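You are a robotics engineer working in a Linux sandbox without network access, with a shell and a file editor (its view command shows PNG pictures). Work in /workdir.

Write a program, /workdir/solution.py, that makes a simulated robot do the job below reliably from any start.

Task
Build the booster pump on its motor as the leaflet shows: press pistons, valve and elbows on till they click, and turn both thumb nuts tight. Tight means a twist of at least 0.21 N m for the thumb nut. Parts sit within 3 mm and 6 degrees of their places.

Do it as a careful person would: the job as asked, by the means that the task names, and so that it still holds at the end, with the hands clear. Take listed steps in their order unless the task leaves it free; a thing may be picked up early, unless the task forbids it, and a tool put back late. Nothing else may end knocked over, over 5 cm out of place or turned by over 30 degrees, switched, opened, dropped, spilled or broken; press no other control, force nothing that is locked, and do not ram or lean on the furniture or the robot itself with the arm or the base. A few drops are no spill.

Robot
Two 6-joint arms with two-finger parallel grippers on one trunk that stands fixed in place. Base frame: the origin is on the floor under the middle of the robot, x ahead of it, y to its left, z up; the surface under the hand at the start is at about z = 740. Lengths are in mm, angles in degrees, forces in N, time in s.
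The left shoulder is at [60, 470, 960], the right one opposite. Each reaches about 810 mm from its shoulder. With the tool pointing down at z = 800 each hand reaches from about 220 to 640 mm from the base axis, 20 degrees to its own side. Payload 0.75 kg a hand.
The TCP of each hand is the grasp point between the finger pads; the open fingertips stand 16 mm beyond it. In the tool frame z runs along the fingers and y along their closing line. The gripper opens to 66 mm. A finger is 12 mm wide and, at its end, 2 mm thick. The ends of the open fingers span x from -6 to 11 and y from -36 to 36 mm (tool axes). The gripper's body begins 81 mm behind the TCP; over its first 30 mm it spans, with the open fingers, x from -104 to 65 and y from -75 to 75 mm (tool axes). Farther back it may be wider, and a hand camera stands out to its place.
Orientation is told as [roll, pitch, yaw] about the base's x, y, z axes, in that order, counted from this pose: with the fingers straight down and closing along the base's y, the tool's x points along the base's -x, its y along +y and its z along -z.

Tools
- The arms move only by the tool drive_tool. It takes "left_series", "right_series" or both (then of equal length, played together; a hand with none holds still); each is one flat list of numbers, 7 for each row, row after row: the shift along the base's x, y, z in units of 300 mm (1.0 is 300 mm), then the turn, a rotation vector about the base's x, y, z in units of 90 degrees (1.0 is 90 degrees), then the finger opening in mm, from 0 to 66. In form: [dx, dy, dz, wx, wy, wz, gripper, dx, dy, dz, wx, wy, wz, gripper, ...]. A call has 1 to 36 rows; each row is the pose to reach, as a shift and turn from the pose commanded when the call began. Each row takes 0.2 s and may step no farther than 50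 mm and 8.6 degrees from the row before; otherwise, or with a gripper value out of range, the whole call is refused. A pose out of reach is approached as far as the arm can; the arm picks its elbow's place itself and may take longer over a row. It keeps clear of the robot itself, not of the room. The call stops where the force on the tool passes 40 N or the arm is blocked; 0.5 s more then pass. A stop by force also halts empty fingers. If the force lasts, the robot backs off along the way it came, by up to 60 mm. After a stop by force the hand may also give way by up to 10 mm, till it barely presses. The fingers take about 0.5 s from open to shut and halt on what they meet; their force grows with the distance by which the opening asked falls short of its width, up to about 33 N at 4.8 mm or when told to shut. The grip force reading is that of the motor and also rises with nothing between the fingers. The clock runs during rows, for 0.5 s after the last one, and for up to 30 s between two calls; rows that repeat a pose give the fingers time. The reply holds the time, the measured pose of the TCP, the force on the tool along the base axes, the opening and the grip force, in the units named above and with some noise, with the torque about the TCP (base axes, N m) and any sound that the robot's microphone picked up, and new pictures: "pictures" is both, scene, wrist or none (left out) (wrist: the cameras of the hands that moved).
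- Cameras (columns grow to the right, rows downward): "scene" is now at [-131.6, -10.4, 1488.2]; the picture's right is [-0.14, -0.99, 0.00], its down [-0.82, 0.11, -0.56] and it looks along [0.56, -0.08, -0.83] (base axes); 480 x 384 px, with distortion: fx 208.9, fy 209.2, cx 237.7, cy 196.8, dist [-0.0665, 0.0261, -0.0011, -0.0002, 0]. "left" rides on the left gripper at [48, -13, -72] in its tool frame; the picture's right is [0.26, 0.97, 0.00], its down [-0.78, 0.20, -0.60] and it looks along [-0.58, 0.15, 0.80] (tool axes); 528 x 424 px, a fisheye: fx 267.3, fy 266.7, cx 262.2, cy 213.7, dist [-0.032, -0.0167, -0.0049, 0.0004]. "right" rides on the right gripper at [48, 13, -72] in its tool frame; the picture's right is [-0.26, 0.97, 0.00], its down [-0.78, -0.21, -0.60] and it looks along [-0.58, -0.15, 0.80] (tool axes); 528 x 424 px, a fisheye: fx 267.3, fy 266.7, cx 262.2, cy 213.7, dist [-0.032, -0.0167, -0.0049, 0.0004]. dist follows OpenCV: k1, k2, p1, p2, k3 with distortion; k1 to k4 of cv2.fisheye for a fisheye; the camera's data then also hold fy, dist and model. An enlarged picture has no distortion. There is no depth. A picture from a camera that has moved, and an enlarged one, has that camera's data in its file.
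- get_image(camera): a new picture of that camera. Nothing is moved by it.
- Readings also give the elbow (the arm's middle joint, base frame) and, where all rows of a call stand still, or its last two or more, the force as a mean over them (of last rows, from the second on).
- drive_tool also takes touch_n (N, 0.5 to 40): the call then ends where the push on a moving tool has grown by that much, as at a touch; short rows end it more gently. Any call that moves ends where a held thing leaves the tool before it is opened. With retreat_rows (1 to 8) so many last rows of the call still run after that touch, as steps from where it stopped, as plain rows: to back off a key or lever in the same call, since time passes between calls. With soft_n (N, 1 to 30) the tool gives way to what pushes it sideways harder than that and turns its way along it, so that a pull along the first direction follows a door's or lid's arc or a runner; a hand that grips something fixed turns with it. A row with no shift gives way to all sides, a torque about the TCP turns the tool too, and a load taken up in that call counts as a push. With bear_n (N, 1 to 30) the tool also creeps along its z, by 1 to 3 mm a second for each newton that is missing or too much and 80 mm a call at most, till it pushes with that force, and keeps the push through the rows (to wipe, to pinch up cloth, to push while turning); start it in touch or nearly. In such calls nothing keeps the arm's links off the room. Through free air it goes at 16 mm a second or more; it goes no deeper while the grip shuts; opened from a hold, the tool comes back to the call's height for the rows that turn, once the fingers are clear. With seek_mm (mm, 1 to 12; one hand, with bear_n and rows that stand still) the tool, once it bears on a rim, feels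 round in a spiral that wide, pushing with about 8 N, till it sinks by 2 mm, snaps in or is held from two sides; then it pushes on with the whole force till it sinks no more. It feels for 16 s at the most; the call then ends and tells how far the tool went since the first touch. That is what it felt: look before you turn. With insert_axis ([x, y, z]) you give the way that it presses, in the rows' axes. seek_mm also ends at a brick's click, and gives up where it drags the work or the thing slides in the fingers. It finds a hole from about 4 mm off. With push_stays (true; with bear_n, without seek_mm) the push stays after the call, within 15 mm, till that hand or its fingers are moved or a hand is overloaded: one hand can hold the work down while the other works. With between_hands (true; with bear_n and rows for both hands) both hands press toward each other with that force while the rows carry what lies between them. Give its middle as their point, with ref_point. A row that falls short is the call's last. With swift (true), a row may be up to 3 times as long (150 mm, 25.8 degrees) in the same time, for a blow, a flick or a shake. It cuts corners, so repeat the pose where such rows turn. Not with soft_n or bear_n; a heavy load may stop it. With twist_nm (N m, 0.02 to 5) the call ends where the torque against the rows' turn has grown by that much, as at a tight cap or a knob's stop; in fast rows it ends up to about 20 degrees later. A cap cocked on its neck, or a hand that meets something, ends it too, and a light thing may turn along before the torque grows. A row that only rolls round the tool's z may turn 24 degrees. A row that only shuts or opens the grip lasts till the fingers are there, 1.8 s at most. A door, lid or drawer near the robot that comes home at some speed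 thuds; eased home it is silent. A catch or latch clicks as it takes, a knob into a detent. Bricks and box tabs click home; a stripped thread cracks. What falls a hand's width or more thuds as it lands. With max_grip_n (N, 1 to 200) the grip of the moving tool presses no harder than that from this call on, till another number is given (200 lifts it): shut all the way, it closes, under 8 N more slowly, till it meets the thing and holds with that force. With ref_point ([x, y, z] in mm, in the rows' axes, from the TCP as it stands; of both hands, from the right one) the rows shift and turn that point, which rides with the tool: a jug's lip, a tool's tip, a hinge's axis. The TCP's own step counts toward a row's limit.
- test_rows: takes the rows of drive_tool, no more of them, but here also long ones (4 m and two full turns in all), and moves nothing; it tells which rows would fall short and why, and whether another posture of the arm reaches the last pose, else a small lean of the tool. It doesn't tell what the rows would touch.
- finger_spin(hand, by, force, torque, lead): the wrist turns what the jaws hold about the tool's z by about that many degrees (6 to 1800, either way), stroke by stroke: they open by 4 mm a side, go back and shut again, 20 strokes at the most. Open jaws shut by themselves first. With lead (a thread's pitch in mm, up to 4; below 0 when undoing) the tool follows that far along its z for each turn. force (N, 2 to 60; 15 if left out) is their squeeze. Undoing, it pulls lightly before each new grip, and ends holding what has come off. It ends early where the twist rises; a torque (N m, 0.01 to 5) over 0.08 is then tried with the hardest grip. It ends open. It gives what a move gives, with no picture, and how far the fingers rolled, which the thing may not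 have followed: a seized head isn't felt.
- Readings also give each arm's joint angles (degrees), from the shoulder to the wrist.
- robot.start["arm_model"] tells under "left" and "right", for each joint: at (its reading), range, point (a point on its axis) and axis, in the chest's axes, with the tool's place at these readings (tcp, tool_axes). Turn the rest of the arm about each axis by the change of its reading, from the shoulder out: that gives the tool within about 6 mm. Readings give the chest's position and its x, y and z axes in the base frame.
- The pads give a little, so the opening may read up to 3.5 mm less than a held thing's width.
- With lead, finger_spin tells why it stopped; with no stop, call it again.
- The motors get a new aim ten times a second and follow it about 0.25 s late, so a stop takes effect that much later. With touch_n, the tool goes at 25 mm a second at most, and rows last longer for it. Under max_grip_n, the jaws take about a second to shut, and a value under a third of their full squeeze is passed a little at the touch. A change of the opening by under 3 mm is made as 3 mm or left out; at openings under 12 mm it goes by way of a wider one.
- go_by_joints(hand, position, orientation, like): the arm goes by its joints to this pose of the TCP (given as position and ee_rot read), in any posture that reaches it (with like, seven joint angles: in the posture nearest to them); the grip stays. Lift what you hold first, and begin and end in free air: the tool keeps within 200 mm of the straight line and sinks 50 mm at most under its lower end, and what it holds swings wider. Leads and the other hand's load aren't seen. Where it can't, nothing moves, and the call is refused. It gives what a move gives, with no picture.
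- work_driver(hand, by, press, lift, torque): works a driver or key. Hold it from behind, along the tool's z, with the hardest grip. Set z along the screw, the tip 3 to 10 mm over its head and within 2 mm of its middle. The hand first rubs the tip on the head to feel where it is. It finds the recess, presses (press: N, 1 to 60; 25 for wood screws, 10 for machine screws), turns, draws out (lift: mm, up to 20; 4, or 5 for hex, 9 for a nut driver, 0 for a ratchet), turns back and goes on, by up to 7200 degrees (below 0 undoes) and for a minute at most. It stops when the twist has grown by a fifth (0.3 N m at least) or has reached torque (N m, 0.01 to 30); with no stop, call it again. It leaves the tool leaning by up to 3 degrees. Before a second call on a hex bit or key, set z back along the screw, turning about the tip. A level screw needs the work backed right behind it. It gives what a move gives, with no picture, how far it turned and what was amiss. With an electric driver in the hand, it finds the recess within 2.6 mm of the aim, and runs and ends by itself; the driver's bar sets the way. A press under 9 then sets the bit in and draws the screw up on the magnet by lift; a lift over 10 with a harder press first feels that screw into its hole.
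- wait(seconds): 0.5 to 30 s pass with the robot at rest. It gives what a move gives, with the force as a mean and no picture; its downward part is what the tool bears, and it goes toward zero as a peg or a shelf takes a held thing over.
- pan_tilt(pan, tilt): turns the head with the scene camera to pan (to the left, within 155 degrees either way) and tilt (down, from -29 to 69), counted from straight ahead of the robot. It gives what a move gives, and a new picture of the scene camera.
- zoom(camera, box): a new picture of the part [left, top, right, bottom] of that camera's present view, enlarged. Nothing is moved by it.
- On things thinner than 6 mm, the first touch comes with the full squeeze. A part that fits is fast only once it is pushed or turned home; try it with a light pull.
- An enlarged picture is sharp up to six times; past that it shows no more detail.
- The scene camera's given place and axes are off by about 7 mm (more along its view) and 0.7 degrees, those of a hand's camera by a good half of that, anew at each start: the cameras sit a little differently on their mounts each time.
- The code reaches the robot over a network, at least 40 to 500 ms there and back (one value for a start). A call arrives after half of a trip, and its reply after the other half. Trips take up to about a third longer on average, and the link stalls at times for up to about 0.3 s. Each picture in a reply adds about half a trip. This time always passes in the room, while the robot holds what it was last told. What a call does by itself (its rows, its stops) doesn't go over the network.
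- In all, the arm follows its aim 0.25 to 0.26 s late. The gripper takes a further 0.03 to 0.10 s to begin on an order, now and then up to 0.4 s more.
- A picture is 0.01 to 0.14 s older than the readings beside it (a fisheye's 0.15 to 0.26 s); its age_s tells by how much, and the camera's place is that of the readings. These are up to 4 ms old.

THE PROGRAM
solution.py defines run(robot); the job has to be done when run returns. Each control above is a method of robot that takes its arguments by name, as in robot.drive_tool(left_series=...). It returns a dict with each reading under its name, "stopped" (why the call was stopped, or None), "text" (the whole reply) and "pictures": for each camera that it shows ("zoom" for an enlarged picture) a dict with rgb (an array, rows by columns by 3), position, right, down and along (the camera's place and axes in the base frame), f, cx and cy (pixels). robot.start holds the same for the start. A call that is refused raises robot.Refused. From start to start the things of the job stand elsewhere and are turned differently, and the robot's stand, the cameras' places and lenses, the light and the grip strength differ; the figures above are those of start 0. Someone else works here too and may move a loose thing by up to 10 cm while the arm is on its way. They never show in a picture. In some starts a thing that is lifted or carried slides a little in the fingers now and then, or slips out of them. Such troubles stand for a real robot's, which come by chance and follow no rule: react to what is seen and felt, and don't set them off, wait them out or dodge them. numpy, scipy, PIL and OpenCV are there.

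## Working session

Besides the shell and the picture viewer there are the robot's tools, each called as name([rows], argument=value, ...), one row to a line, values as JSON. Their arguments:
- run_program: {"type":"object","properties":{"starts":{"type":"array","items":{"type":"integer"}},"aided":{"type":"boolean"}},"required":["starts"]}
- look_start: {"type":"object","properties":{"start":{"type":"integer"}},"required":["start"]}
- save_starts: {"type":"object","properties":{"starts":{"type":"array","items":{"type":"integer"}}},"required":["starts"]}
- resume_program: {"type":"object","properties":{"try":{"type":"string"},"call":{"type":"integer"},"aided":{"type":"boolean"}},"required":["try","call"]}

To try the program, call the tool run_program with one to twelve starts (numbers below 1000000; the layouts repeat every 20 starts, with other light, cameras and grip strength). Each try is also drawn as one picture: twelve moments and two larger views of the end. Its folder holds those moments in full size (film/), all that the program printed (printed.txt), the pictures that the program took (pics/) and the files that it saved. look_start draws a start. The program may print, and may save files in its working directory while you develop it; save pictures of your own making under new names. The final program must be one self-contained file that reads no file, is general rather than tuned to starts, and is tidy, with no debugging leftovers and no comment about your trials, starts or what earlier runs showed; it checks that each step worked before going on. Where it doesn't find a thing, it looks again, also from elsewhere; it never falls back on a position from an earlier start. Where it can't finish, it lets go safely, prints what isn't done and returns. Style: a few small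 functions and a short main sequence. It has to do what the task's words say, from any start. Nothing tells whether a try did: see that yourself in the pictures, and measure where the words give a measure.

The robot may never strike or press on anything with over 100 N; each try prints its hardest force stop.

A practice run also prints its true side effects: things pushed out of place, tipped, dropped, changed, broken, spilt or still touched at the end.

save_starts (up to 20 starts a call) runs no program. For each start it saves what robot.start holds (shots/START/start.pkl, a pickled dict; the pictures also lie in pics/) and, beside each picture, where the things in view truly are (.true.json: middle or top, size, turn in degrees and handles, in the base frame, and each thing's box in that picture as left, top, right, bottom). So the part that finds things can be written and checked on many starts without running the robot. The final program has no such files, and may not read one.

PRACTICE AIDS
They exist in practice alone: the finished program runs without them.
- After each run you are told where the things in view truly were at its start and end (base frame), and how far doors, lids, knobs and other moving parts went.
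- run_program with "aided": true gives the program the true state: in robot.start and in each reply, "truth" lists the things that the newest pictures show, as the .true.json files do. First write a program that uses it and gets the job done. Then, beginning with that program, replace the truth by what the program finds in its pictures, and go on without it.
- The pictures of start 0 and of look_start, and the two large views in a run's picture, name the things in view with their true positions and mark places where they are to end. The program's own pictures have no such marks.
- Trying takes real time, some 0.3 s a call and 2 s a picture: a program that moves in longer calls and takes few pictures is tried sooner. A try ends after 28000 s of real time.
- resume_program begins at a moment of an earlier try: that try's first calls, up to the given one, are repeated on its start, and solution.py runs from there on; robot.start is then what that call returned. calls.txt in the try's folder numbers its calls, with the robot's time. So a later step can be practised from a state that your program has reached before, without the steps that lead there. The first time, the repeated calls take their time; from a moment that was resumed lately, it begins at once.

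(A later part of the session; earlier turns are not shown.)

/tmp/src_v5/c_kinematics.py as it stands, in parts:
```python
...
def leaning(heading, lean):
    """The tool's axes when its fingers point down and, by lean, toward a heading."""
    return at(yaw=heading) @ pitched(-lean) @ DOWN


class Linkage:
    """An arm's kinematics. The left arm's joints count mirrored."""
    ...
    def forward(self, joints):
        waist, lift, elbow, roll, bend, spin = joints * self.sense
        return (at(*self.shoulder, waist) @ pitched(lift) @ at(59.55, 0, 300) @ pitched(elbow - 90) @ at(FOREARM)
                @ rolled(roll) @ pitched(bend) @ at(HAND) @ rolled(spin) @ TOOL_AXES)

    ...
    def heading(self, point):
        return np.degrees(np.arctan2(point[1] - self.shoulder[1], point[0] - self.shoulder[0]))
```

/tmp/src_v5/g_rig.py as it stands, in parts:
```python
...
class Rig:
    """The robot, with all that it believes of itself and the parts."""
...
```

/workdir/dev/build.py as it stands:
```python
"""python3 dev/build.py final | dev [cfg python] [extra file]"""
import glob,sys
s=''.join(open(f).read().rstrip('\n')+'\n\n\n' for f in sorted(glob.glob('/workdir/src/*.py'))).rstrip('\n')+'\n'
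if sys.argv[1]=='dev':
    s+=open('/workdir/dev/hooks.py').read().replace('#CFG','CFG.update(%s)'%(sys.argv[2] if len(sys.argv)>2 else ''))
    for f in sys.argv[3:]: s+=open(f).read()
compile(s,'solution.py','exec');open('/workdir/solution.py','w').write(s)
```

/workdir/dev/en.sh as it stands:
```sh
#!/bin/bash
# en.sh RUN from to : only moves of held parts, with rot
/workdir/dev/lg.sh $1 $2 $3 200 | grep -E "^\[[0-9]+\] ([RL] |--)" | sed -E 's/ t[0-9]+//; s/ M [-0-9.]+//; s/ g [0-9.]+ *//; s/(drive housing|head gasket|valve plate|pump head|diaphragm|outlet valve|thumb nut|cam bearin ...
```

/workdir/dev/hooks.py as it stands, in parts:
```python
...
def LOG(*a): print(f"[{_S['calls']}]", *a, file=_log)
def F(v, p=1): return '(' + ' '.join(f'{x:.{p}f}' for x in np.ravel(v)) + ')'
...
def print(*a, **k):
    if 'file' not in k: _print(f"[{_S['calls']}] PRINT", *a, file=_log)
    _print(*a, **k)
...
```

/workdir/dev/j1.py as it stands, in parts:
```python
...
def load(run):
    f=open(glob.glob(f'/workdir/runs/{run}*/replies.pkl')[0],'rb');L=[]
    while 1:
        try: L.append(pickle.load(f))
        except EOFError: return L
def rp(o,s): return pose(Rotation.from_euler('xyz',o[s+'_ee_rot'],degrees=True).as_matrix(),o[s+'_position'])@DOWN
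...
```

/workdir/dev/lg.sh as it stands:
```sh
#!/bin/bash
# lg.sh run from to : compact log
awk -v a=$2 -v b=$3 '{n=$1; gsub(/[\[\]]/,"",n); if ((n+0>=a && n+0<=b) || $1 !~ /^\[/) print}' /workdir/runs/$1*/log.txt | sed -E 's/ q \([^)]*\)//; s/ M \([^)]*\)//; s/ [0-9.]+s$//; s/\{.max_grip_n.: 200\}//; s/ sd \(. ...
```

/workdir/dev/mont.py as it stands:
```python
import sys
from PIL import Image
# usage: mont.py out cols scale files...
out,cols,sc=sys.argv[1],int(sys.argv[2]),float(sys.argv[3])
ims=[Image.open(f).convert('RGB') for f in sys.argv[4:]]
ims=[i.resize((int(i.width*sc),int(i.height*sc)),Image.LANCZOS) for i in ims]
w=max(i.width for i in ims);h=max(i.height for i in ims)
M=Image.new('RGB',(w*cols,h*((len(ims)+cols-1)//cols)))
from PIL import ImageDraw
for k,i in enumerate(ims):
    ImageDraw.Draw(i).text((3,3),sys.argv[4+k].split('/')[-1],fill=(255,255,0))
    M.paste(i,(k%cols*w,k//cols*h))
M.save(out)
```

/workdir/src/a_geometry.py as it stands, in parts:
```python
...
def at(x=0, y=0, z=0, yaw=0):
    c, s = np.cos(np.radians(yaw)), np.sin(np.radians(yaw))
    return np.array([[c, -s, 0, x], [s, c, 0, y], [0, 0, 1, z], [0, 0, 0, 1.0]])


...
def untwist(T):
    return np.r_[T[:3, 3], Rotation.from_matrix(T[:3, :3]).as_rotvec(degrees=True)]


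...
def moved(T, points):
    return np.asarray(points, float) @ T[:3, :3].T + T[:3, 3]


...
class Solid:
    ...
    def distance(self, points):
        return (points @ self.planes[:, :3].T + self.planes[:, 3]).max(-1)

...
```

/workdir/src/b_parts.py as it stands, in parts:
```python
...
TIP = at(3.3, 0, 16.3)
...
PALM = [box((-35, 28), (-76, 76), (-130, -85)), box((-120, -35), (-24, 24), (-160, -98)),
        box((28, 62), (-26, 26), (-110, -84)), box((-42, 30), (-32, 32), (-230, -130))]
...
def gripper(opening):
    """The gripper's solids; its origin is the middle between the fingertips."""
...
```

View /tmp/m.png

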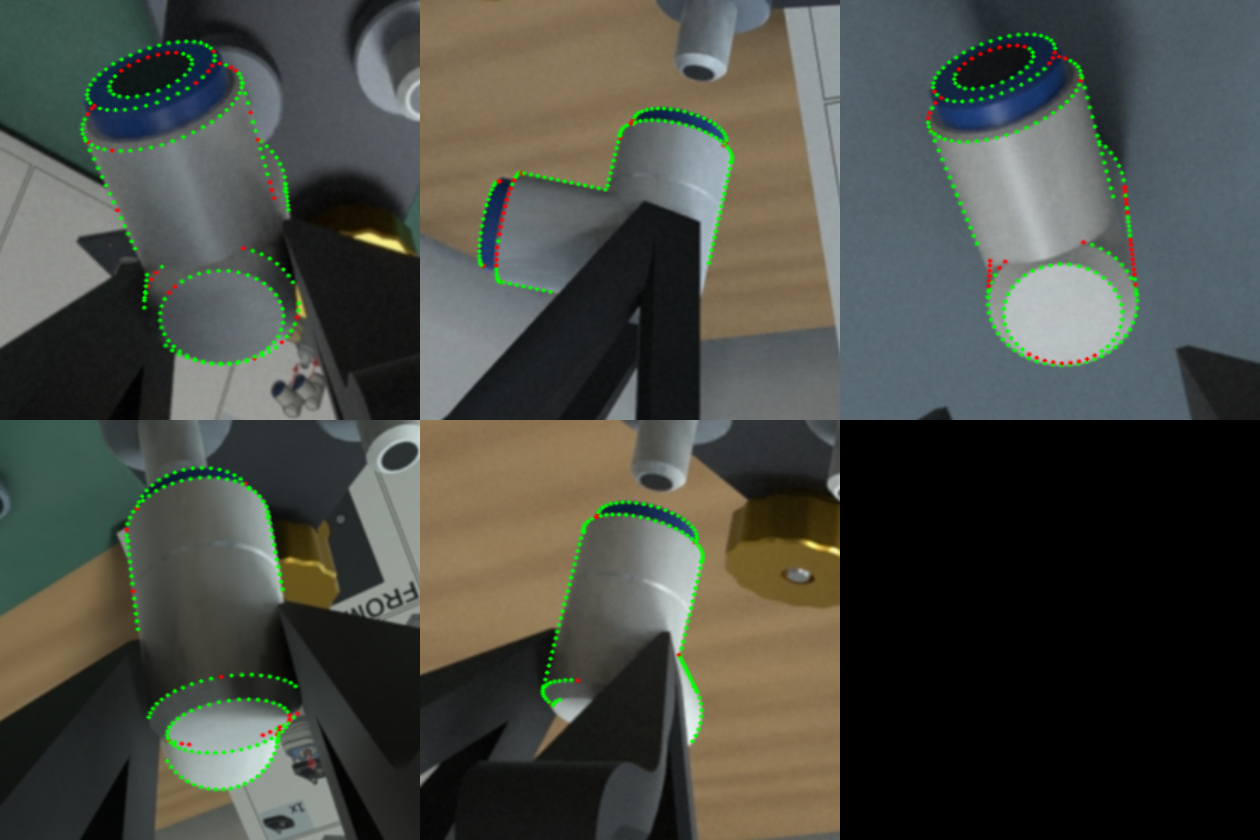

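```bash
cd /workdir; dev/lg.sh 037_start32 212 249 170 | sed -E 's/  fit //' | grep -v "^\[[0-9]*\]       " | grep -v "motor" | cut -c1-135; echo; dev/en.sh 037_start26 494 508
```

```text
[212] L t315 diaphragm to (418.6 31.1 924.6) err (1.5 -2.0 1.9) rot (0.3 1.0 0.8) F (-4.7 6.1 -1.7) M 0.0 g 54.5 
[213] L t318 diaphragm to (418.6 31.1 770.0) err (-4.4 6.4 4.6) rot (0.1 -0.0 -0.9) F (0.9 -0.6 0.9) M -0.04 g 54.5 
[214] L t319 diaphragm to (418.6 31.1 758.0) err (-0.1 1.4 2.9) rot (-1.4 -1.3 -0.0) F (0.8 -0.9 1.0) M -0.01 g 54.5 
[215] L t320 diaphragm to (418.6 31.1 758.0) err (-1.0 0.0 -2.6) rot (-2.0 -1.2 0.1) F (1.8 -1.2 0.3) M -0.01 g 54.5 
[216] L t320 diaphragm to (418.6 31.1 758.0) err (-0.9 0.5 -2.8) rot (-1.9 -1.3 -0.1) F (1.7 -3.2 -0.6) M 0.0 g 54.5 
[217] L t321 diaphragm to (418.6 31.1 758.0) err (-1.4 2.1 -3.0) rot (-1.4 -1.0 -0.2) F (2.8 -3.6 -0.9) M 0.0 g 54.5 
[217] -- slide
[218] L t322 diaphragm to (418.6 31.1 749.9) err (0.9 -1.1 3.8) rot (-0.4 -0.6 -0.0) F (-4.6 5.8 0.8) M 0.01 g 54.5 
[219] L t323 diaphragm to (418.6 31.1 745.4) err (0.1 -0.4 4.9) rot (-0.2 -0.4 -0.1) F (-4.6 4.7 0.9) M 0.02 g 54.5 
[220] L t324 diaphragm to (418.6 31.1 742.4) err (2.1 -3.3 7.6) rot (-0.9 -1.0 -0.1) F (0.8 -0.1 0.2) M -0.01 g 54.5 
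[221] L t325 diaphragm to (418.6 31.1 739.4) err (1.8 -2.8 7.8) rot (-0.7 -1.0 -0.1) F (-0.7 -0.4 1.8) M -0.01 g 54.5 
[222] L t326 diaphragm to (418.6 31.1 736.4) err (1.0 -3.0 8.5) rot (-0.7 -0.6 -0.1) F (-1.9 1.7 4.0) M 0.02 g 54.5 
[223] L t327 tips (420.0 28.4 740.3) F (-2.5 2.0 0.4) M 0.0 g 54.5 
[223] -- let_go
[224] L t328 tips (421.0 28.5 740.4) F (1.3 -2.8 -0.9) M 0.0 g 64.6 
[225] L t330 Fingers to (421.0 28.5 770.4) err (-1.2 0.9 -6.8) rot (0.4 0.3 0.1) F (-0.4 -0.3 -3.0) M -0.01 g 64.6 
[225] plan right diaphragm 4.9 lean 20 heading -173
[226] L t333 Fingers to (419.8 29.5 927.6) err (2.2 -3.7 10.8) rot (-0.8 -0.7 0.6) F (-5.2 4.8 -0.9) M -0.01 g 64.6 
[227] L t338 Fingers to (380.0 470.0 990.0) err (-13.2 1.5 -8.3) rot (0.4 -2.2 -0.7) F (3.4 0.7 1.7) M -0.01 g 64.6 
[227] -- pick
[229] R t345 Fingers to (420.0 28.9 928.4) err (-3.1 -2.4 -8.4) rot (-0.5 0.6 -0.3) F (-3.6 -5.3 -1.6) M -0.02 g 65.6 
[230] R t348 Fingers to (420.0 28.9 795.9) err (-0.9 2.1 1.1) rot (0.3 0.1 0.3) F (1.1 1.6 0.7) M 0.05 g 65.6 
[231] p231 right diaphragm     ok  sh 0.75 me 0.74 n 291 d (-2.1 -2.0 0.3 0.1 0.1 0.0)
[232] R t349 Fingers to (418.2 27.2 766.2) err (0.3 0.5 0.9) rot (0.1 -0.3 0.5) F (-0.5 1.0 1.4) M 0.06 g 65.6 
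[233] p233 right diaphragm     ok  sh 0.75 me 0.74 n 291 d (-0.1 0.1 -0.4 0.1 -0.0 0.0)
[233] p233 right Fingers       ok  sh 0.94 me 0.94 n 168 d (0.1 -0.0 0.0 0.0 0.0 0.0)
[234] R t350 Fingers to (418.1 27.2 760.1) err (0.1 -1.0 0.1) rot (-0.2 -0.0 -0.1) F (-1.1 -2.4 1.4) M 0.0 g 65.6 
[235] R t352 Fingers to (418.1 27.2 746.6) err (-1.1 -2.0 -2.1) rot (-0.7 0.5 -0.2) F (-4.0 -4.0 1.4) M 0.01 g 65.6 
[236] R t352 Fingers to (418.1 27.2 744.6) err (0.8 1.8 0.8) rot (0.4 -0.2 0.2) F (0.5 -0.4 0.2) M 0.03 g 65.6 
[237] R t353 Fingers to (418.1 27.2 744.6) err (0.3 1.5 0.1) rot (0.2 -0.1 0.2) F (0.8 1.8 0.6) M -0.03 g 65.6 
[238] R t354 Fingers to (418.1 27.2 744.6) err (-0.9 -1.2 -1.1) rot (-0.4 0.4 0.0) F (1.8 3.1 -1.3) M -0.01 g 65.6 
[239] R t355 Fingers to (418.1 27.2 744.6) err (0.1 0.3 1.0) rot (-0.0 0.1 0.3) F (0.6 0.4 -0.1) M 0.02 g 65.6 
[239] -- slide
[240] R t356 Fingers to (418.1 27.2 742.6) err (1.0 -0.1 0.9) rot (-0.1 0.1 -0.3) F (-0.4 -1.0 1.6) M -0.03 g 65.6 
[241] R t356 Fingers to (418.1 27.2 739.6) err (0.9 -0.4 2.9) rot (-0.1 0.1 -0.4) F (-2.3 -3.3 7.0) M -0.01 g 65.5 
[242] R t357 tips (419.0 26.8 742.5) F (0.4 -1.9 11.9) M 0.24 g 65.8 
[243] R t359 tips (415.2 29.2 742.6) F (-0.7 -0.7 9.0) M 0.04 g 27.4 
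[244] R t360 tips (415.2 29.2 742.7) F (0.7 -0.2 1.8) M -0.01 g 27.2 
[244] PRINT Trouble: the diaphragm is not between the fingers.
[244] -- stand_back
[244] -- let_go
[245] R t361 tips (414.0 30.0 742.8) F (1.7 3.5 1.9) M 0.05 g 37.7 
[246] R t363 Fingers to (414.0 30.0 772.8) err (-2.7 -4.0 -12.9) rot (-1.1 0.7 -0.6) F (0.3 -0.3 -2.5) M 0.01 g 37.6 
[247] R t366 Fingers to (411.3 26.0 921.7) err (1.1 0.5 -0.2) rot (-0.0 0.0 -0.2) F (0.2 0.7 -2.8) M -0.05 g 37.6 
[248] KEY heard thud
[248] TEXT heard: thud
[249] R t372 Fingers to (380.0 -470.0 990.0) err (1.9 -2.7 14.1) rot (-0.3 -2.2 -0.2) F (3.6 0.1 1.0) M -0.02 g 65.6 
[249] plan right diaphragm 4.8 lean 20 heading -173
[249] -- pick

[494] L z925.6 err (-0.8 -0.2 -1.5) rot (0.4 0.2 -0.1) F (-3.2 5.6 -0.5)
[495] L z921.6 err (0.1 -0.1 1.5) rot (0.5 0.2 -0.1) F (-4.9 6.0 -0.2)
[496] L z920.6 err (0.1 -0.9 1.2) rot (0.2 0.2 0.0) F (-4.3 4.5 1.6)
[497] L z919.3 err (0.0 -0.7 0.3) rot (0.6 0.4 0.1) F (-5.1 7.1 1.5)
[497] -- measure
[499] -- slide
[500] L z909.0 err (0.3 0.7 -0.1) rot (0.5 -0.0 -0.1) F (-2.3 0.0 6.6)
[501] L z899.9 err (0.6 0.7 7.3) rot (0.6 -0.4 -0.1) F (-11.1 11.4 8.7)
[501] -- press
[502] L tips (509.6 -60.8 907.4) F (0.4 -0.6 11.1)
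[503] L tips (509.3 -60.3 905.2) F (-1.8 1.7 7.1)
[504] L tips (509.3 -60.0 904.3) F (5.4 -7.3 14.6)
[505] L tips (509.4 -60.1 904.2) F (-2.6 6.0 11.2)
[506] L tips (509.1 -60.3 904.5) F (-5.0 6.6 -0.2)
[506] -- stand_back
[507] L z932.1 err (0.9 0.0 -3.4) rot (0.3 0.0 -0.4) F (-4.6 5.7 0.5)
[508] R Fingers z990.0 err (0.1 -0.7 1.6) rot (-0.8 -0.7 -0.7) F (3.7 -0.2 0.6)
[508] -- put_down
```

```bash
cd /workdir && grep -E "^\[(7[3-4][0-9]|88[0-9]|89[0-3])\]" runs/037_start26/log.txt | grep -v "  fit" | sed -E 's/ t[0-9]+ / /; s/Fingers to //; s/\{.max_grip_n.: ([0-9]+)\}/G\1/; s/ motor .*//' | cut -c1-140; grep -E "\] nut" runs/037_start26/log.txt | cut -c1-32 | tr '\n' ' '
```

```text
[730] L n20 (380.0 470.0 990.0) err (0.7 -0.5 5.0) rot (0.4 -0.8 -0.1) F (2.3 -0.3 -0.7) M 0.04 g 65.9 q (1 -13 114 -2 67 4) 
[731] R n17 (486.0 -5.9 949.3) err (-0.9 2.1 -1.6) rot (-0.6 2.0 -0.1) F (0.1 0.8 0.7) M 0.02 g 42.2 q (39 58 18 25 91 -55) 
[732] R n2 (486.0 -5.9 947.3) err (1.7 -10.4 -3.2) rot (-0.3 -0.7 -0.5) F (4.8 3.0 1.1) M -0.01 g 42.2 q (39 49 37 24 81 -61) 
[734] nut (-41.5 0.0 65.0) (12.0)
[735] R n1 (488.3 -1.5 938.6) err (-6.2 2.5 5.4) rot (1.8 -2.1 0.3) F (-1.2 -0.9 -0.5) M 0.07 g 42.2 q (40 48 38 25 78 -62) 
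[736] R n1 (488.3 -1.5 938.6) err (-1.3 1.5 -1.0) rot (1.4 -3.1 -0.3) F (0.2 0.2 1.5) M 0.04 g 42.2 q (40 48 39 24 76 -62) 
[737] R n1 (488.3 -1.5 938.6) err (0.3 -0.5 -2.3) rot (1.2 -2.9 -0.6) F (0.6 0.6 -0.2) M -0.03 g 42.2 q (40 49 39 24 76 -62) 
[738] R n1 (488.3 -1.5 938.6) err (0.3 -1.1 -2.4) rot (1.2 -2.7 -0.7) F (-1.0 -1.4 -0.9) M 0.0 g 42.2 q (40 49 39 24 76 -61) 
[739] R n2 (488.3 -1.5 925.6) err (-0.9 2.8 2.3) rot (0.2 -0.0 -0.0) F (-6.2 -5.0 -1.5) M -0.06 g 42.2 q (40 54 31 25 82 -59) 
[740] R n1 (488.3 -1.5 922.6) err (-1.5 0.1 -0.7) rot (-0.5 0.3 0.2) F (2.8 1.3 0.4) M 0.04 g 42.2 q (40 54 31 24 82 -60) 
[741] R n2 tips (485.6 -2.2 919.6) F (-3.6 -3.5 3.0) M 0.0 g 28.1 q (40 55 31 24 83 -59) G6
[742] R n7 tips (488.2 -5.8 916.3) F (7.7 7.4 -0.3) M 0.04 g 26.6 q (47 37 64 -1 49 -0) 
[743] R n7 tips (489.9 -5.1 919.8) F (-8.0 -11.7 -0.4) M 0.07 g 26.6 q (56 52 37 -29 78 62) 
[744] R n2 tips (492.7 -2.4 928.2) F (-3.9 -5.7 -0.8) M 0.02 g 41.4 q (56 52 35 -29 79 62) G200
[745] R n14 tips (490.8 -3.6 924.7) F (-6.3 -4.5 -1.6) M -0.03 g 41.4 q (39 53 33 25 81 -60) 
[746] nut (-41.6 0.1 64.9) (0.8)
[747] R n1 (487.0 -3.8 922.6) err (0.5 -1.0 0.7) rot (-0.6 0.8 0.4) F (2.7 2.2 0.1) M 0.02 g 41.4 q (39 53 32 25 82 -60) 
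[748] R n2 tips (486.7 -4.2 926.4) F (-3.6 -2.7 0.4) M -0.06 g 28.1 q (39 53 32 25 83 -60) G6
[749] R n7 tips (486.0 -8.8 918.5) F (7.9 7.6 0.3) M 0.03 g 26.6 q (47 36 67 -1 48 -0) 
[880] R n7 tips (486.4 -7.8 915.2) F (5.9 6.9 0.1) M 0.04 g 26.6 q (47 36 66 -1 48 -1) 
[881] R n7 tips (485.1 -6.2 916.5) F (-9.4 -11.8 0.0) M 0.02 g 26.6 q (56 50 41 -29 76 63) 
[882] R n2 tips (487.7 -4.9 919.0) F (-3.1 -6.2 -0.7) M -0.05 g 41.8 q (56 50 40 -29 76 63) G200
[883] R n14 tips (486.7 -5.2 918.2) F (-5.8 -3.9 -1.1) M -0.03 g 41.8 q (39 51 37 25 78 -62) 
[884] nut (-41.8 0.3 59.2) (4.2)
[885] R n2 tips (486.5 -4.6 918.5) F (-5.8 -3.9 0.2) M -0.03 g 27.8 q (39 51 37 25 79 -62) G6
[886] R n7 tips (486.0 -8.2 914.6) F (3.4 4.2 -0.3) M 0.08 g 27.0 q (47 36 66 -1 48 -1) 
[887] R n7 tips (486.7 -7.0 915.2) F (-9.4 -11.6 -2.5) M -0.05 g 28.5 q (56 51 40 -29 77 63) 
[888] R n2 tips (488.5 -5.8 916.5) F (-1.5 -4.3 0.2) M -0.05 g 41.4 q (56 51 40 -29 76 63) G200
[889] R n14 tips (487.1 -5.1 917.2) F (-6.1 -4.6 -0.4) M -0.02 g 41.4 q (39 52 37 25 79 -62) 
[890] nut (-41.8 0.3 59.1) (13.5)
[891] R n2 tips (486.6 -4.7 917.2) F (-4.5 -3.2 0.7) M 0.0 g 28.5 q (39 52 37 25 79 -62) G6
[892] STOPPED stopped in row 7 (right hand): the held thing left the tool; the commanded pose is now the measured one
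[892] TEXT stopped in row 7 (right hand): the held thing left the tool; the commanded pose is now the measured one
[892] R n7 tips (485.9 -9.3 913.1) F (-0.5 -1.0 1.0) M 0.01 g 27.4 q (45 37 65 8 50 -18) 
[893] R n2 tips (485.9 -9.3 913.2) F (-0.5 -0.3 -0.5) M 0.01 g 42.5 q (45 37 65 8 50 -18) G200
[893] PRINT Trouble: drive_tool was refused: row 6 steps farther than a row can; nothing moved.
[893] -- stand_back
[893] -- let_go
[734] nut (-41.5 0.0 65.0) (12.0 [746] nut (-41.6 0.1 64.9) (0.8) [753] nut (-41.6 0.1 64.7) (16.0 [759] nut (-41.6 0.1 64.4) (25.6 [765] nut (-41.5 0.1 64.2) (18.5 [771] nut (-41.5 0.2 63.9) (1.3) [779] nut (-41.5 0.2 63.7) (18.3 [786] nut (-41.5 0.2 63.6) (6.7) [793] nut (-41.5 0.2 63.4) (17.1 [799] nut (-41.5 0.2 63.1) (7.1) [805] nut (-41.6 0.2 62.6) (15.3 [811] nut (-41.6 0.2 62.5) (1.4) [817] nut (-41.6 0.2 62.3) (19.6 [823] nut (-41.6 0.2 62.0) (5.6) [829] nut (-41.6 0.2 61.6) (14.6 [835] nut (-41.7 0.2 61.6) (2.7) [842] nut (-41.7 0.3 61.0) (16.3 [848] nut (-41.7 0.3 60.7) (25.7 [854] nut (-41.7 0.3 60.8) (16.0 [860] nut (-41.7 0.3 60.5) (1.9) [866] nut (-41.7 0.3 60.1) (13.7 [872] nut (-41.8 0.3 59.8) (0.2) [878] nut (-41.8 0.3 59.5) (14.4 [884] nut (-41.8 0.3 59.2) (4.2) [890] nut (-41.8 0.3 59.1) (13.5 [903] nut (-41.8 0.4 59.1) (12.3 [911] nut (-41.8 0.4 59.1) (12.2 [926] nut (-41.8 0.4 59.1) (11.9 [940] nut (-41.8 0.4 59.1) (11.7 [947] nut (-41.8 0.4 59.1) (11.5 [954] nut (-41.8 0.4 59.0) (10.4 
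```

```bash
cd /workdir && dev/lg.sh 037_start32 251 311 170 | sed -E 's/  fit //' | grep -E "tips|PRINT|thud|diaphragm +(ok|BAD)|found|slide" | cut -c1-125; ls runs/037_start32/film; ls runs/037_start32/fit_02[3-9]*.jpg | tr '\n' ' '; python3 dev/mont.py /tmp/m.png 3 0.85 runs/037_start32/fit_0233.jpg runs/037_start32/fit_025[2-5].jpg
```

```text
[253] p253 right diaphragm     ok  sh 0.73 me 0.62 n 291 d (-5.1 3.3 -0.0 -0.2 -0.0 -10.5)
[255] p255 right diaphragm     ok  sh 0.75 me 0.74 n 293 d (-0.3 0.9 -0.2 -0.1 -0.1 0.0)
[259] -- slide
[263] R t391 tips (414.1 30.3 743.0) F (-4.1 -5.6 9.8) M -0.23 g 65.5 
[264] R t393 tips (419.7 27.5 742.8) F (-2.3 -4.8 5.6) M -0.01 g 27.5 
[265] R t394 tips (419.6 27.4 742.9) F (-2.1 -2.6 1.7) M 0.01 g 27.5 
[265] PRINT Trouble: the diaphragm is not between the fingers.
[266] R t396 tips (418.7 28.1 742.7) F (0.3 1.3 1.4) M -0.05 g 37.8 
[269] KEY heard thud
[269] TEXT heard: thud
[274] p274 right diaphragm     BAD sh 0.05 me 0.05 n 291 d (-1.0 0.2 -0.2 -0.0 -0.0 3.3)
[275] p275 right diaphragm     BAD sh 0.08 me 0.05 n 292 d (5.0 -3.5 -0.2 0.0 -0.0 12.3)
[275] PRINT Trouble: the diaphragm is not where it was.
[276] R t417 tips (413.8 28.8 796.3) F (-0.4 0.6 1.3) M 0.01 g 65.8 
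[288] p288 scene diaphragm     ok  sh 0.84 me 0.83 n 293 d (5.6 0.8 -6.3 1.5 1.0 0.4)
[288] found scene diaphragm (452 62 743) (39)
[292] p292 right diaphragm     ok  sh 0.75 me 0.74 n 291 d (0.5 -0.6 -2.4 0.0 -0.0 -0.0)
[294] p294 right diaphragm     ok  sh 0.76 me 0.76 n 293 d (0.3 -0.3 -0.5 -0.0 -0.0 0.0)
[299] -- slide
[304] R t452 tips (455.9 65.4 743.6) F (-4.4 -4.7 8.8) M -0.11 g 65.8 
[305] R t454 tips (457.5 65.7 743.6) F (-2.8 -4.4 5.5) M 0.03 g 27.5 
[306] R t455 tips (457.5 65.8 743.6) F (-0.6 -1.2 2.1) M 0.0 g 27.5 
[306] PRINT Trouble: the diaphragm is not between the fingers.
[307] R t456 tips (458.6 66.0 744.0) F (1.8 2.0 3.5) M -0.01 g 37.2 
[310] KEY heard thud
[310] TEXT heard: thud
[311] PRINT FAILED at step 3 diaphragm
00_0s.png
01_46s.png
02_73s.png
03_92s.png
04_117s.png
05_142s.png
06_179s.png
07_213s.png
08_268s.png
09_318s.png
10_400s.png
11_468s.png
runs/037_start32/fit_0231.jpg runs/037_start32/fit_0233.jpg runs/037_start32/fit_0253.jpg runs/037_start32/fit_0255.jpg runs/037_start32/fit_0274.jpg runs/037_start32/fit_0275.jpg runs/037_start32/fit_0288.jpg runs/037_start32/fit_0292.jpg runs/037_start32/fit_0294.jpg 
```

View /tmp/m.png

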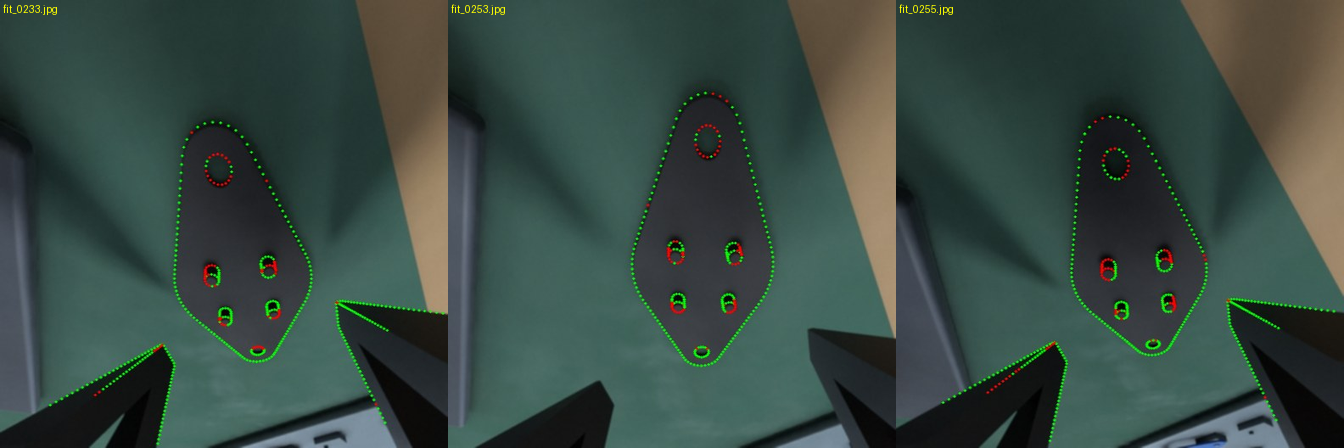

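```bash
cd /workdir/dev && cat /tmp/g1.py | head; cat > /tmp/d1.py <<'EOF'
from j1 import *
L=load('037_start32')
for i in (208,209,210,211,242,243,244,245,246,247,248):
    o=L[i][2]
    if 'left_opening' in o: print(i,o['left_opening'],o['left_grasp_force'],o['right_opening'],o['right_grasp_force'],o['right_torque'])
for run in ('037_start20','036_start8','037_start29'):
    L=load(run);out=[]
    for i,(n,kw,o) in enumerate(L):
        for s in ('left','right'):
            if s+'_series' in kw:
                T=rp(o,s)@TIP;P=[moved(T,x.skin) for x in PALM];Q=np.vstack(P);k=Q[:,0].argmin()
                out.append((round(Q[k,0]),round(Q[k,2]),i,s[0],k//8,'REACH' if 'out of reach' in o['text'] else ''))
    print(run,sorted(out)[:7])
print(L[0][2].keys());print(L[0][2]['text'][-300:])
EOF
./py /tmp/d1.py; grep -E "^\[91[89]\] R" ../runs/037_start20/log.txt | cut -c1-220; grep -E "^\[9(4[0-9]|5[0-9]|6[0-4])\]" ../runs/037_start20/log.txt | grep -v " fit" | sed -E 's/ err.* g / g /' | cut -c1-100
```

```text
import sys; sys.path.insert(0,'/workdir/dev')
from j1 import *
def show(run,a,b,side='right'):
    L=load(run);print(run)
    for i in range(a,min(b+1,len(L))):
        n,kw,o=L[i]
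        if n=='drive_tool' and side+'_series' in kw:
            print(' ',i,f"t{o['clock']:.1f} n{len(kw[side+'_series'])//7} ask {kw[side+'_series'][-1]:.1f} g {o[side+'_opening']} F {o[side+'_grasp_force']}",{k:v for k,v in kw.items() if 'series' not in k},o['stopped'] or '')
if __name__=='__main__':
    a=sys.argv[1:]
208 54.5 32.8 65.6 0.0 [0.03, 0.04, -0.01]
210 54.5 32.6 65.6 0.1 [-0.05, 0.05, -0.02]
211 54.5 33.5 65.6 0.1 [-0.02, 0.0, -0.01]
242 64.6 0.1 65.8 0.3 [-0.07, 0.52, 0.24]
243 64.6 0.1 27.4 33.3 [-0.06, 0.24, 0.04]
244 64.6 0.1 27.2 33.3 [0.12, -0.12, -0.01]
245 64.6 0.0 37.7 6.8 [-0.04, 0.09, 0.05]
246 64.6 0.1 37.6 6.3 [0.09, -0.06, 0.01]
247 64.6 0.0 37.6 6.3 [0.12, -0.05, -0.05]
248 64.6 0.0 65.6 0.1 [0.01, 0.07, 0.04]
037_start20 [(111, 954, 940, 'r', np.int64(3), 'REACH'), (111, 956, 919, 'r', np.int64(3), 'REACH'), (111, 956, 939, 'r', np.int64(3), ''), (111, 966, 938, 'r', np.int64(3), ''), (111, 970, 918, 'r', np.int64(3), ''), (111, 972, 924, 'r', np.int64(3), ''), (112, 957, 925, 'r', np.int64(3), '')]
036_start8 [(119, 1103, 28, 'r', np.int64(3), ''), (139, 1190, 450, 'r', np.int64(3), ''), (139, 1191, 568, 'r', np.int64(3), ''), (140, 1191, 511, 'r', np.int64(3), ''), (141, 1182, 30, 'r', np.int64(3), ''), (143, 1201, 338, 'r', np.int64(3), ''), (144, 1198, 97, 'r', np.int64(3), '')]
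037_start29 [(118, 1129, 26, 'r', np.int64(3), ''), (164, 1100, 16, 'l', np.int64(3), ''), (173, 1181, 197, 'l', np.int64(3), ''), (174, 1182, 524, 'l', np.int64(3), ''), (178, 1164, 14, 'l', np.int64(3), ''), (179, 1178, 453, 'l', np.int64(3), ''), (180, 1179, 793, 'l', np.int64(3), '')]
dict_keys(['stopped', 'text', 'clock', 'left_position', 'left_ee_rot', 'left_ft_force', 'left_torque', 'left_opening', 'left_grasp_force', 'left_joint angles', 'left_elbow', 'right_position', 'right_ee_rot', 'right_ft_force', 'right_torque', 'right_opening', 'right_grasp_force', 'right_joint angles', 'right_elbow', 'chest position', 'chest axes', 'head pan, tilt', 'pictures', 'arm_model'])
rque: [0.01, 0.01, -0.01]
right_opening: 65.9
right_grasp_force: 0.1
right_joint angles: [49.6, 2.8, 0.0, 76.0, 0.1, 101.9, 49.3]
right_elbow: [108.1, -413.0, 1257.0]
chest position: [0.1, -0.0, 959.9]
chest axes: [[1.0, 0.0004, 0.0], [-0.0004, 1.0, 0.0], [0.0, 0.0, 1.0]]
head pan, tilt: [2.8, 57.9]
[918] R t1444 n15 elbow to (283.9 60.6 770.0) err (1.4 -0.4 9.8) rot (0.9 -0.1 -0.2) F (-1.0 1.7 1.0) M -0.09 g 18.4 q (80 45 75 -46 55 93) 
[919] R t1445 n1 elbow to (283.9 60.6 758.0) err (-0.8 -0.5 5.4) rot (0.7 0.5 0.2) F (-0.7 -0.9 0.8) M -0.05 g 18.4 q (80 46 75 -46 54 94) 
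[940] KEY right hand out of reach, approached as far as the arm can row 1 (row 1: the arm would meet
[940] R t1485 n1 elbow to (283.9 60.6 758.0) g 18.4 q (80 47 75 -45 54 93) 
[940] PRINT Trouble: the right arm was stopped.
[941] L t1489 n18 Fingers to (287.6 141.5 1024.5) g 66.1 q (56 -15 118 -0 39 5) 
[943] R t1494 n14 Fingers to (276.1 59.9 947.7) g 18.2 q (79 36 65 -37 71 77) 
[944] R t1495 n3 Fingers to (277.8 61.3 948.1) g 18.2 q (79 36 62 -36 74 76) 
[945] R t1499 n17 Fingers to (285.8 -118.4 1020.4) g 18.2 q (59 -12 116 -7 41 4) 
[945] -- measure
[947] SEAT elbow None
[947] -- measure
[949] SEAT elbow None
[949] PRINT Trouble: the elbow is not on the pump.
[949] -- stand_back
[950] R t1504 n4 elbow to (395.1 1.1 946.8) g 18.2 q (59 -13 111 -6 46 3) 
[951] L t1508 n18 Fingers to (380.0 470.0 990.0) g 66.1 q (-0 -13 114 2 69 1) 
[951] -- put_down
[954] R t1512 n4 elbow to (395.1 1.1 948.1) g 18.2 q (59 -14 106 -7 52 3) 
[955] R t1513 n4 elbow to (395.1 1.1 948.1) g 18.2 q (59 -14 99 -6 58 3) 
[956] R t1517 n14 elbow to (298.9 -59.4 948.1) g 18.2 q (32 -22 100 27 82 -54) 
[957] R t1520 n15 elbow to (298.9 -59.4 770.0) g 18.2 q (9 -7 115 32 90 -115) 
[958] R t1522 n1 elbow to (298.9 -59.4 758.0) g 18.2 q (10 -3 115 12 94 -122) 
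[959] R t1523 n1 elbow to (298.9 -59.4 758.0) g 18.2 q (10 0 116 -8 96 -127) 
[960] R t1524 n1 elbow to (298.9 -59.4 758.0) g 18.2 q (11 3 117 -29 98 -130) 
[961] R t1526 n1 elbow to (298.9 -59.4 758.0) g 18.2 q (11 6 118 -51 100 -133) 
[961] -- slide
[962] R t1527 n1 tips (318.2 -584.4 982.6) F (0.7 -0.1 0.1) M 0.02 g 18.2 q (11 6 118 -51 100 -133) 
[962] -- let_go
[963] KEY heard thud
[963] TEXT heard: thud
[963] R t1528 n2 tips (318.1 -584.4 982.6) F (0.1 0.5 0.5) M 0.0 g 28.3 q (11 6 118 -51 100 -133) {'
[964] R t1530 n4 Fingers to (318.1 -584.4 1012.6) g 28.3 q (11 3 116 -52 104 -138) 
```

```bash
cd /workdir
cat > /tmp/x_body.py <<'EOF'
def run(robot):
    rig = Rig(robot); out = []
    for arm, ys in ((rig.right, (-330, -150, 30, 120)), (rig.left, (300, 0))):
        O = arm.linkage.forward(arm.command)
        for y, z, lean, turn in itertools.product(ys, (745,), (0, 25, 45), (-60, 0)):
            lo, hi = 150, 420; why = ''
            for _ in range(5):
                x = (lo + hi) / 2
                F_ = at(x, y, z) @ leaning(arm.linkage.heading((x, y)) + turn * (1 if arm is rig.right else -1), lean); T = F_ @ inv(TIP)
                rows = [[*(P - O)[:3, 3] / 300, *untwist(P @ inv(O))[3:] / 90, 40] for P in (at(z=200, x=100) @ T, at(z=200) @ T, T)]
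                t = robot.test_rows(**{arm.side + '_series': np.ravel(rows).tolist()})['text']
                if "robot's" in t or 'itself' in t: lo = x; why = t
                else: hi = x
            F_ = at(hi, y, z) @ leaning(arm.linkage.heading((hi, y)) + turn * (1 if arm is rig.right else -1), lean)
            LOG(arm.side[0], y, lean, turn, 'x>', round(hi), 'wrist', F(moved(F_, [0, 0, -216]), 0), why[:110].replace('\n', ' '))
EOF
python3 dev/build.py dev "" /tmp/x_body.py
```

```text
(no output)
```

run_program(starts=[0])

```text
start 0: the program ran to its end; ended at 67 s after 180 calls; force stops 0; side effects: none; picture: runs/038_start0/film.png
truly, at the start (base frame, mm): pump motor middle [400.0, 9.0, 832.0], turned -31.0 degrees; cam bearing middle [345.0, -252.0, 750.0], turned 2.0 degrees; wobble plate middle [484.0, -285.0, 752.0], turned 2.0 degrees; drive housing middle [312.0, 335.0, 754.0], turned 1.0 degrees; diaphragm middle [314.0, 231.0, 756.0], turned 1.0 degrees; valve plate middle [438.0, 337.0, 754.0], turned 1.0 degrees; head gasket middle [440.0, 233.0, 753.0], turned 1.0 degrees; pump head middle [452.0, -212.0, 762.0], turned 2.0 degrees; piston middle [293.0, -202.0, 749.0], turned -88.0 degrees; piston middle [295.0, -254.0, 749.0], turned -88.0 degrees; piston middle [297.0, -306.0, 749.0], turned -88.0 degrees; piston middle [299.0, -358.0, 749.0], turned -88.0 degrees; outlet valve middle [343.0, -200.0, 750.0], turned -88.0 degrees; thumb nut middle [347.0, -304.0, 751.0], turned 92.0 degrees; pump elbow middle [410.0, -293.0, 761.0], turned -88.0 degrees; thumb nut middle [349.0, -356.0, 751.0], turned 92.0 degrees
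truly, at the end (base frame, mm): pump motor middle [400.0, 9.0, 832.0], turned -31.0 degrees; cam bearing middle [345.0, -252.0, 750.0], turned 2.0 degrees; wobble plate middle [484.0, -285.0, 752.0], turned 2.0 degrees; drive housing middle [312.0, 335.0, 754.0], turned 1.0 degrees; diaphragm middle [314.0, 231.0, 756.0], turned 1.0 degrees; valve plate middle [438.0, 337.0, 754.0], turned 1.0 degrees; head gasket middle [440.0, 233.0, 753.0], turned 1.0 degrees; pump head middle [452.0, -212.0, 762.0], turned 2.0 degrees; piston middle [293.0, -202.0, 749.0], turned -88.0 degrees; piston middle [295.0, -254.0, 749.0], turned -88.0 degrees; piston middle [297.0, -306.0, 749.0], turned -88.0 degrees; piston middle [299.0, -358.0, 749.0], turned -88.0 degrees; outlet valve middle [343.0, -200.0, 750.0], turned -88.0 degrees; thumb nut middle [347.0, -304.0, 751.0], turned 92.0 degrees; pump elbow middle [410.0, -293.0, 761.0], turned -88.0 degrees; thumb nut middle [349.0, -356.0, 751.0], turned 92.0 degrees
```

```bash
cd /workdir && cut -c5-60 runs/038_start0/log.txt; sed -n 3p runs/038_start0/log.txt
```

```text
r -330 0 -60 x> 226 wrist (226 -330 961) right hand woul
r -330 0 0 x> 234 wrist (234 -330 961) right hand would 
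r -330 25 -60 x> 268 wrist (186 -290 941) right hand wou
r -330 25 0 x> 226 wrist (156 -389 941) right hand would
r -330 45 -60 x> 302 wrist (170 -254 898) right hand wou
r -330 45 0 x> 226 wrist (109 -428 898) right hand would
r -150 0 -60 x> 209 wrist (209 -150 961) right hand woul
r -150 0 0 x> 243 wrist (243 -150 961) right hand would 
r -150 25 -60 x> 277 wrist (186 -143 941) right hand wou
r -150 25 0 x> 260 wrist (211 -227 941) right hand would
r -150 45 -60 x> 310 wrist (159 -129 898) right hand wou
r -150 45 0 x> 158 wrist (114 -296 898) 
r 30 0 -60 x> 209 wrist (209 30 961) right hand would fa
r 30 0 0 x> 192 wrist (192 30 961) right hand would fall
r 30 25 -60 x> 285 wrist (194 21 941) right hand would f
r 30 25 0 x> 268 wrist (233 -54 941) right hand would fa
r 30 45 -60 x> 293 wrist (141 17 898) right hand would f
r 30 45 0 x> 158 wrist (129 -120 898) 
r 120 0 -60 x> 158 wrist (158 120 961) 
r 120 0 0 x> 158 wrist (158 120 961) 
r 120 25 -60 x> 201 wrist (113 94 941) right hand would 
r 120 25 0 x> 184 wrist (165 31 941) right hand would fa
r 120 45 -60 x> 285 wrist (134 96 898) right hand would 
r 120 45 0 x> 285 wrist (231 -23 898) right hand would f
l 300 0 -60 x> 218 wrist (217 300 961) left hand would f
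l 300 0 0 x> 243 wrist (243 300 961) left hand would fal
l 300 25 -60 x> 268 wrist (183 268 941) left hand would 
l 300 25 0 x> 234 wrist (169 364 941) left hand would fa
l 300 45 -60 x> 302 wrist (163 236 898) left hand would 
l 300 45 0 x> 192 wrist (98 421 898) left hand would fal
l 0 0 -60 x> 218 wrist (217 0 961) left hand would fall 
l 0 0 0 x> 243 wrist (243 0 961) left hand would fall sh
l 0 25 -60 x> 277 wrist (186 8 941) left hand would fall
l 0 25 0 x> 268 wrist (231 83 941) left hand would fall 
l 0 45 -60 x> 293 wrist (141 10 898) left hand would fal
l 0 45 0 x> 158 wrist (127 149 898) 
[0] r -330 25 -60 x> 268 wrist (186 -290 941) right hand would fall short: row 3 (row 3: the arm would meet the robot's body; short by 24.0 mm and 0.0 degre
```

```bash
cd /workdir/dev && cat > /tmp/d2.py <<'EOF'
from lib import *
rows=[]
for l in open('/workdir/runs/038_start0/log.txt'):
    w=l.split();s,y,lean,turn,x=w[1],float(w[2]),float(w[3]),float(w[4]),float(w[6])
    if x<200 or (s,y,lean,turn)==('r',120,45,0): continue
    lk=Linkage([60,470 if s=='l' else -470,960]);rows.append((s,y,lean,turn,at(x,y,745)@leaning(lk.heading((x,y))+turn*(1 if s=='r' else -1),lean)))
res=[]
for X in range(160,215,5):
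  for Z in range(790,870,5):
    P=np.array([(X,y,z) for y in range(-600,600,8) for z in (Z,)],float)
    d=np.array([min(s.distance(moved(inv(r[4]),P)).min() for s in gripper(40)) for r in rows]);res.append((round(d.std(),1),X,Z,round(d.mean(),1),d.round(0)))
for r in sorted(res,key=lambda r:r[0])[:4]: print(r)
EOF
./py /tmp/d2.py
```

```text
(np.float64(3.9), 200, 825, np.float64(-9.6), array([ -8.,  -7., -11., -11., -13., -21., -10.,  -6.,  -5., -10.,  -7.,  -9.,  -2., -10., -11., -10., -19., -10.,  -4., -11., -11., -14.,  -9.,  -6.,  -5., -10., -10.]))
(np.float64(4.0), 205, 805, np.float64(-6.7), array([ -9.,  -7.,  -4.,  -2., -13., -12.,  -8.,  -5.,  -1.,  -7.,  -3.,  -9.,  -5.,  -0., -12.,  -6., -14.,  -7.,  -4.,  -2.,  -7., -14.,  -9.,  -7.,  -2.,  -1., -11.]))
(np.float64(4.0), 210, 805, np.float64(-7.6), array([ -9., -10.,  -6.,  -5., -13., -11.,  -9.,  -9.,   0., -11.,  -5.,  -8.,  -3.,  -4., -14.,  -3., -14.,  -8.,  -8.,  -5.,  -4., -13.,  -8.,  -9.,   0.,  -6., -14.]))
(np.float64(4.1), 200, 800, np.float64(-3.5), array([ -3.,  -2.,  -2.,  -6.,  -9., -10.,  -6.,  -1.,   1.,  -3.,   4.,  -8.,  -3.,   4.,  -5.,  -6., -10.,  -6.,   1.,  -1.,  -7.,  -8.,  -6.,  -2.,   1.,   4.,  -4.]))
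```

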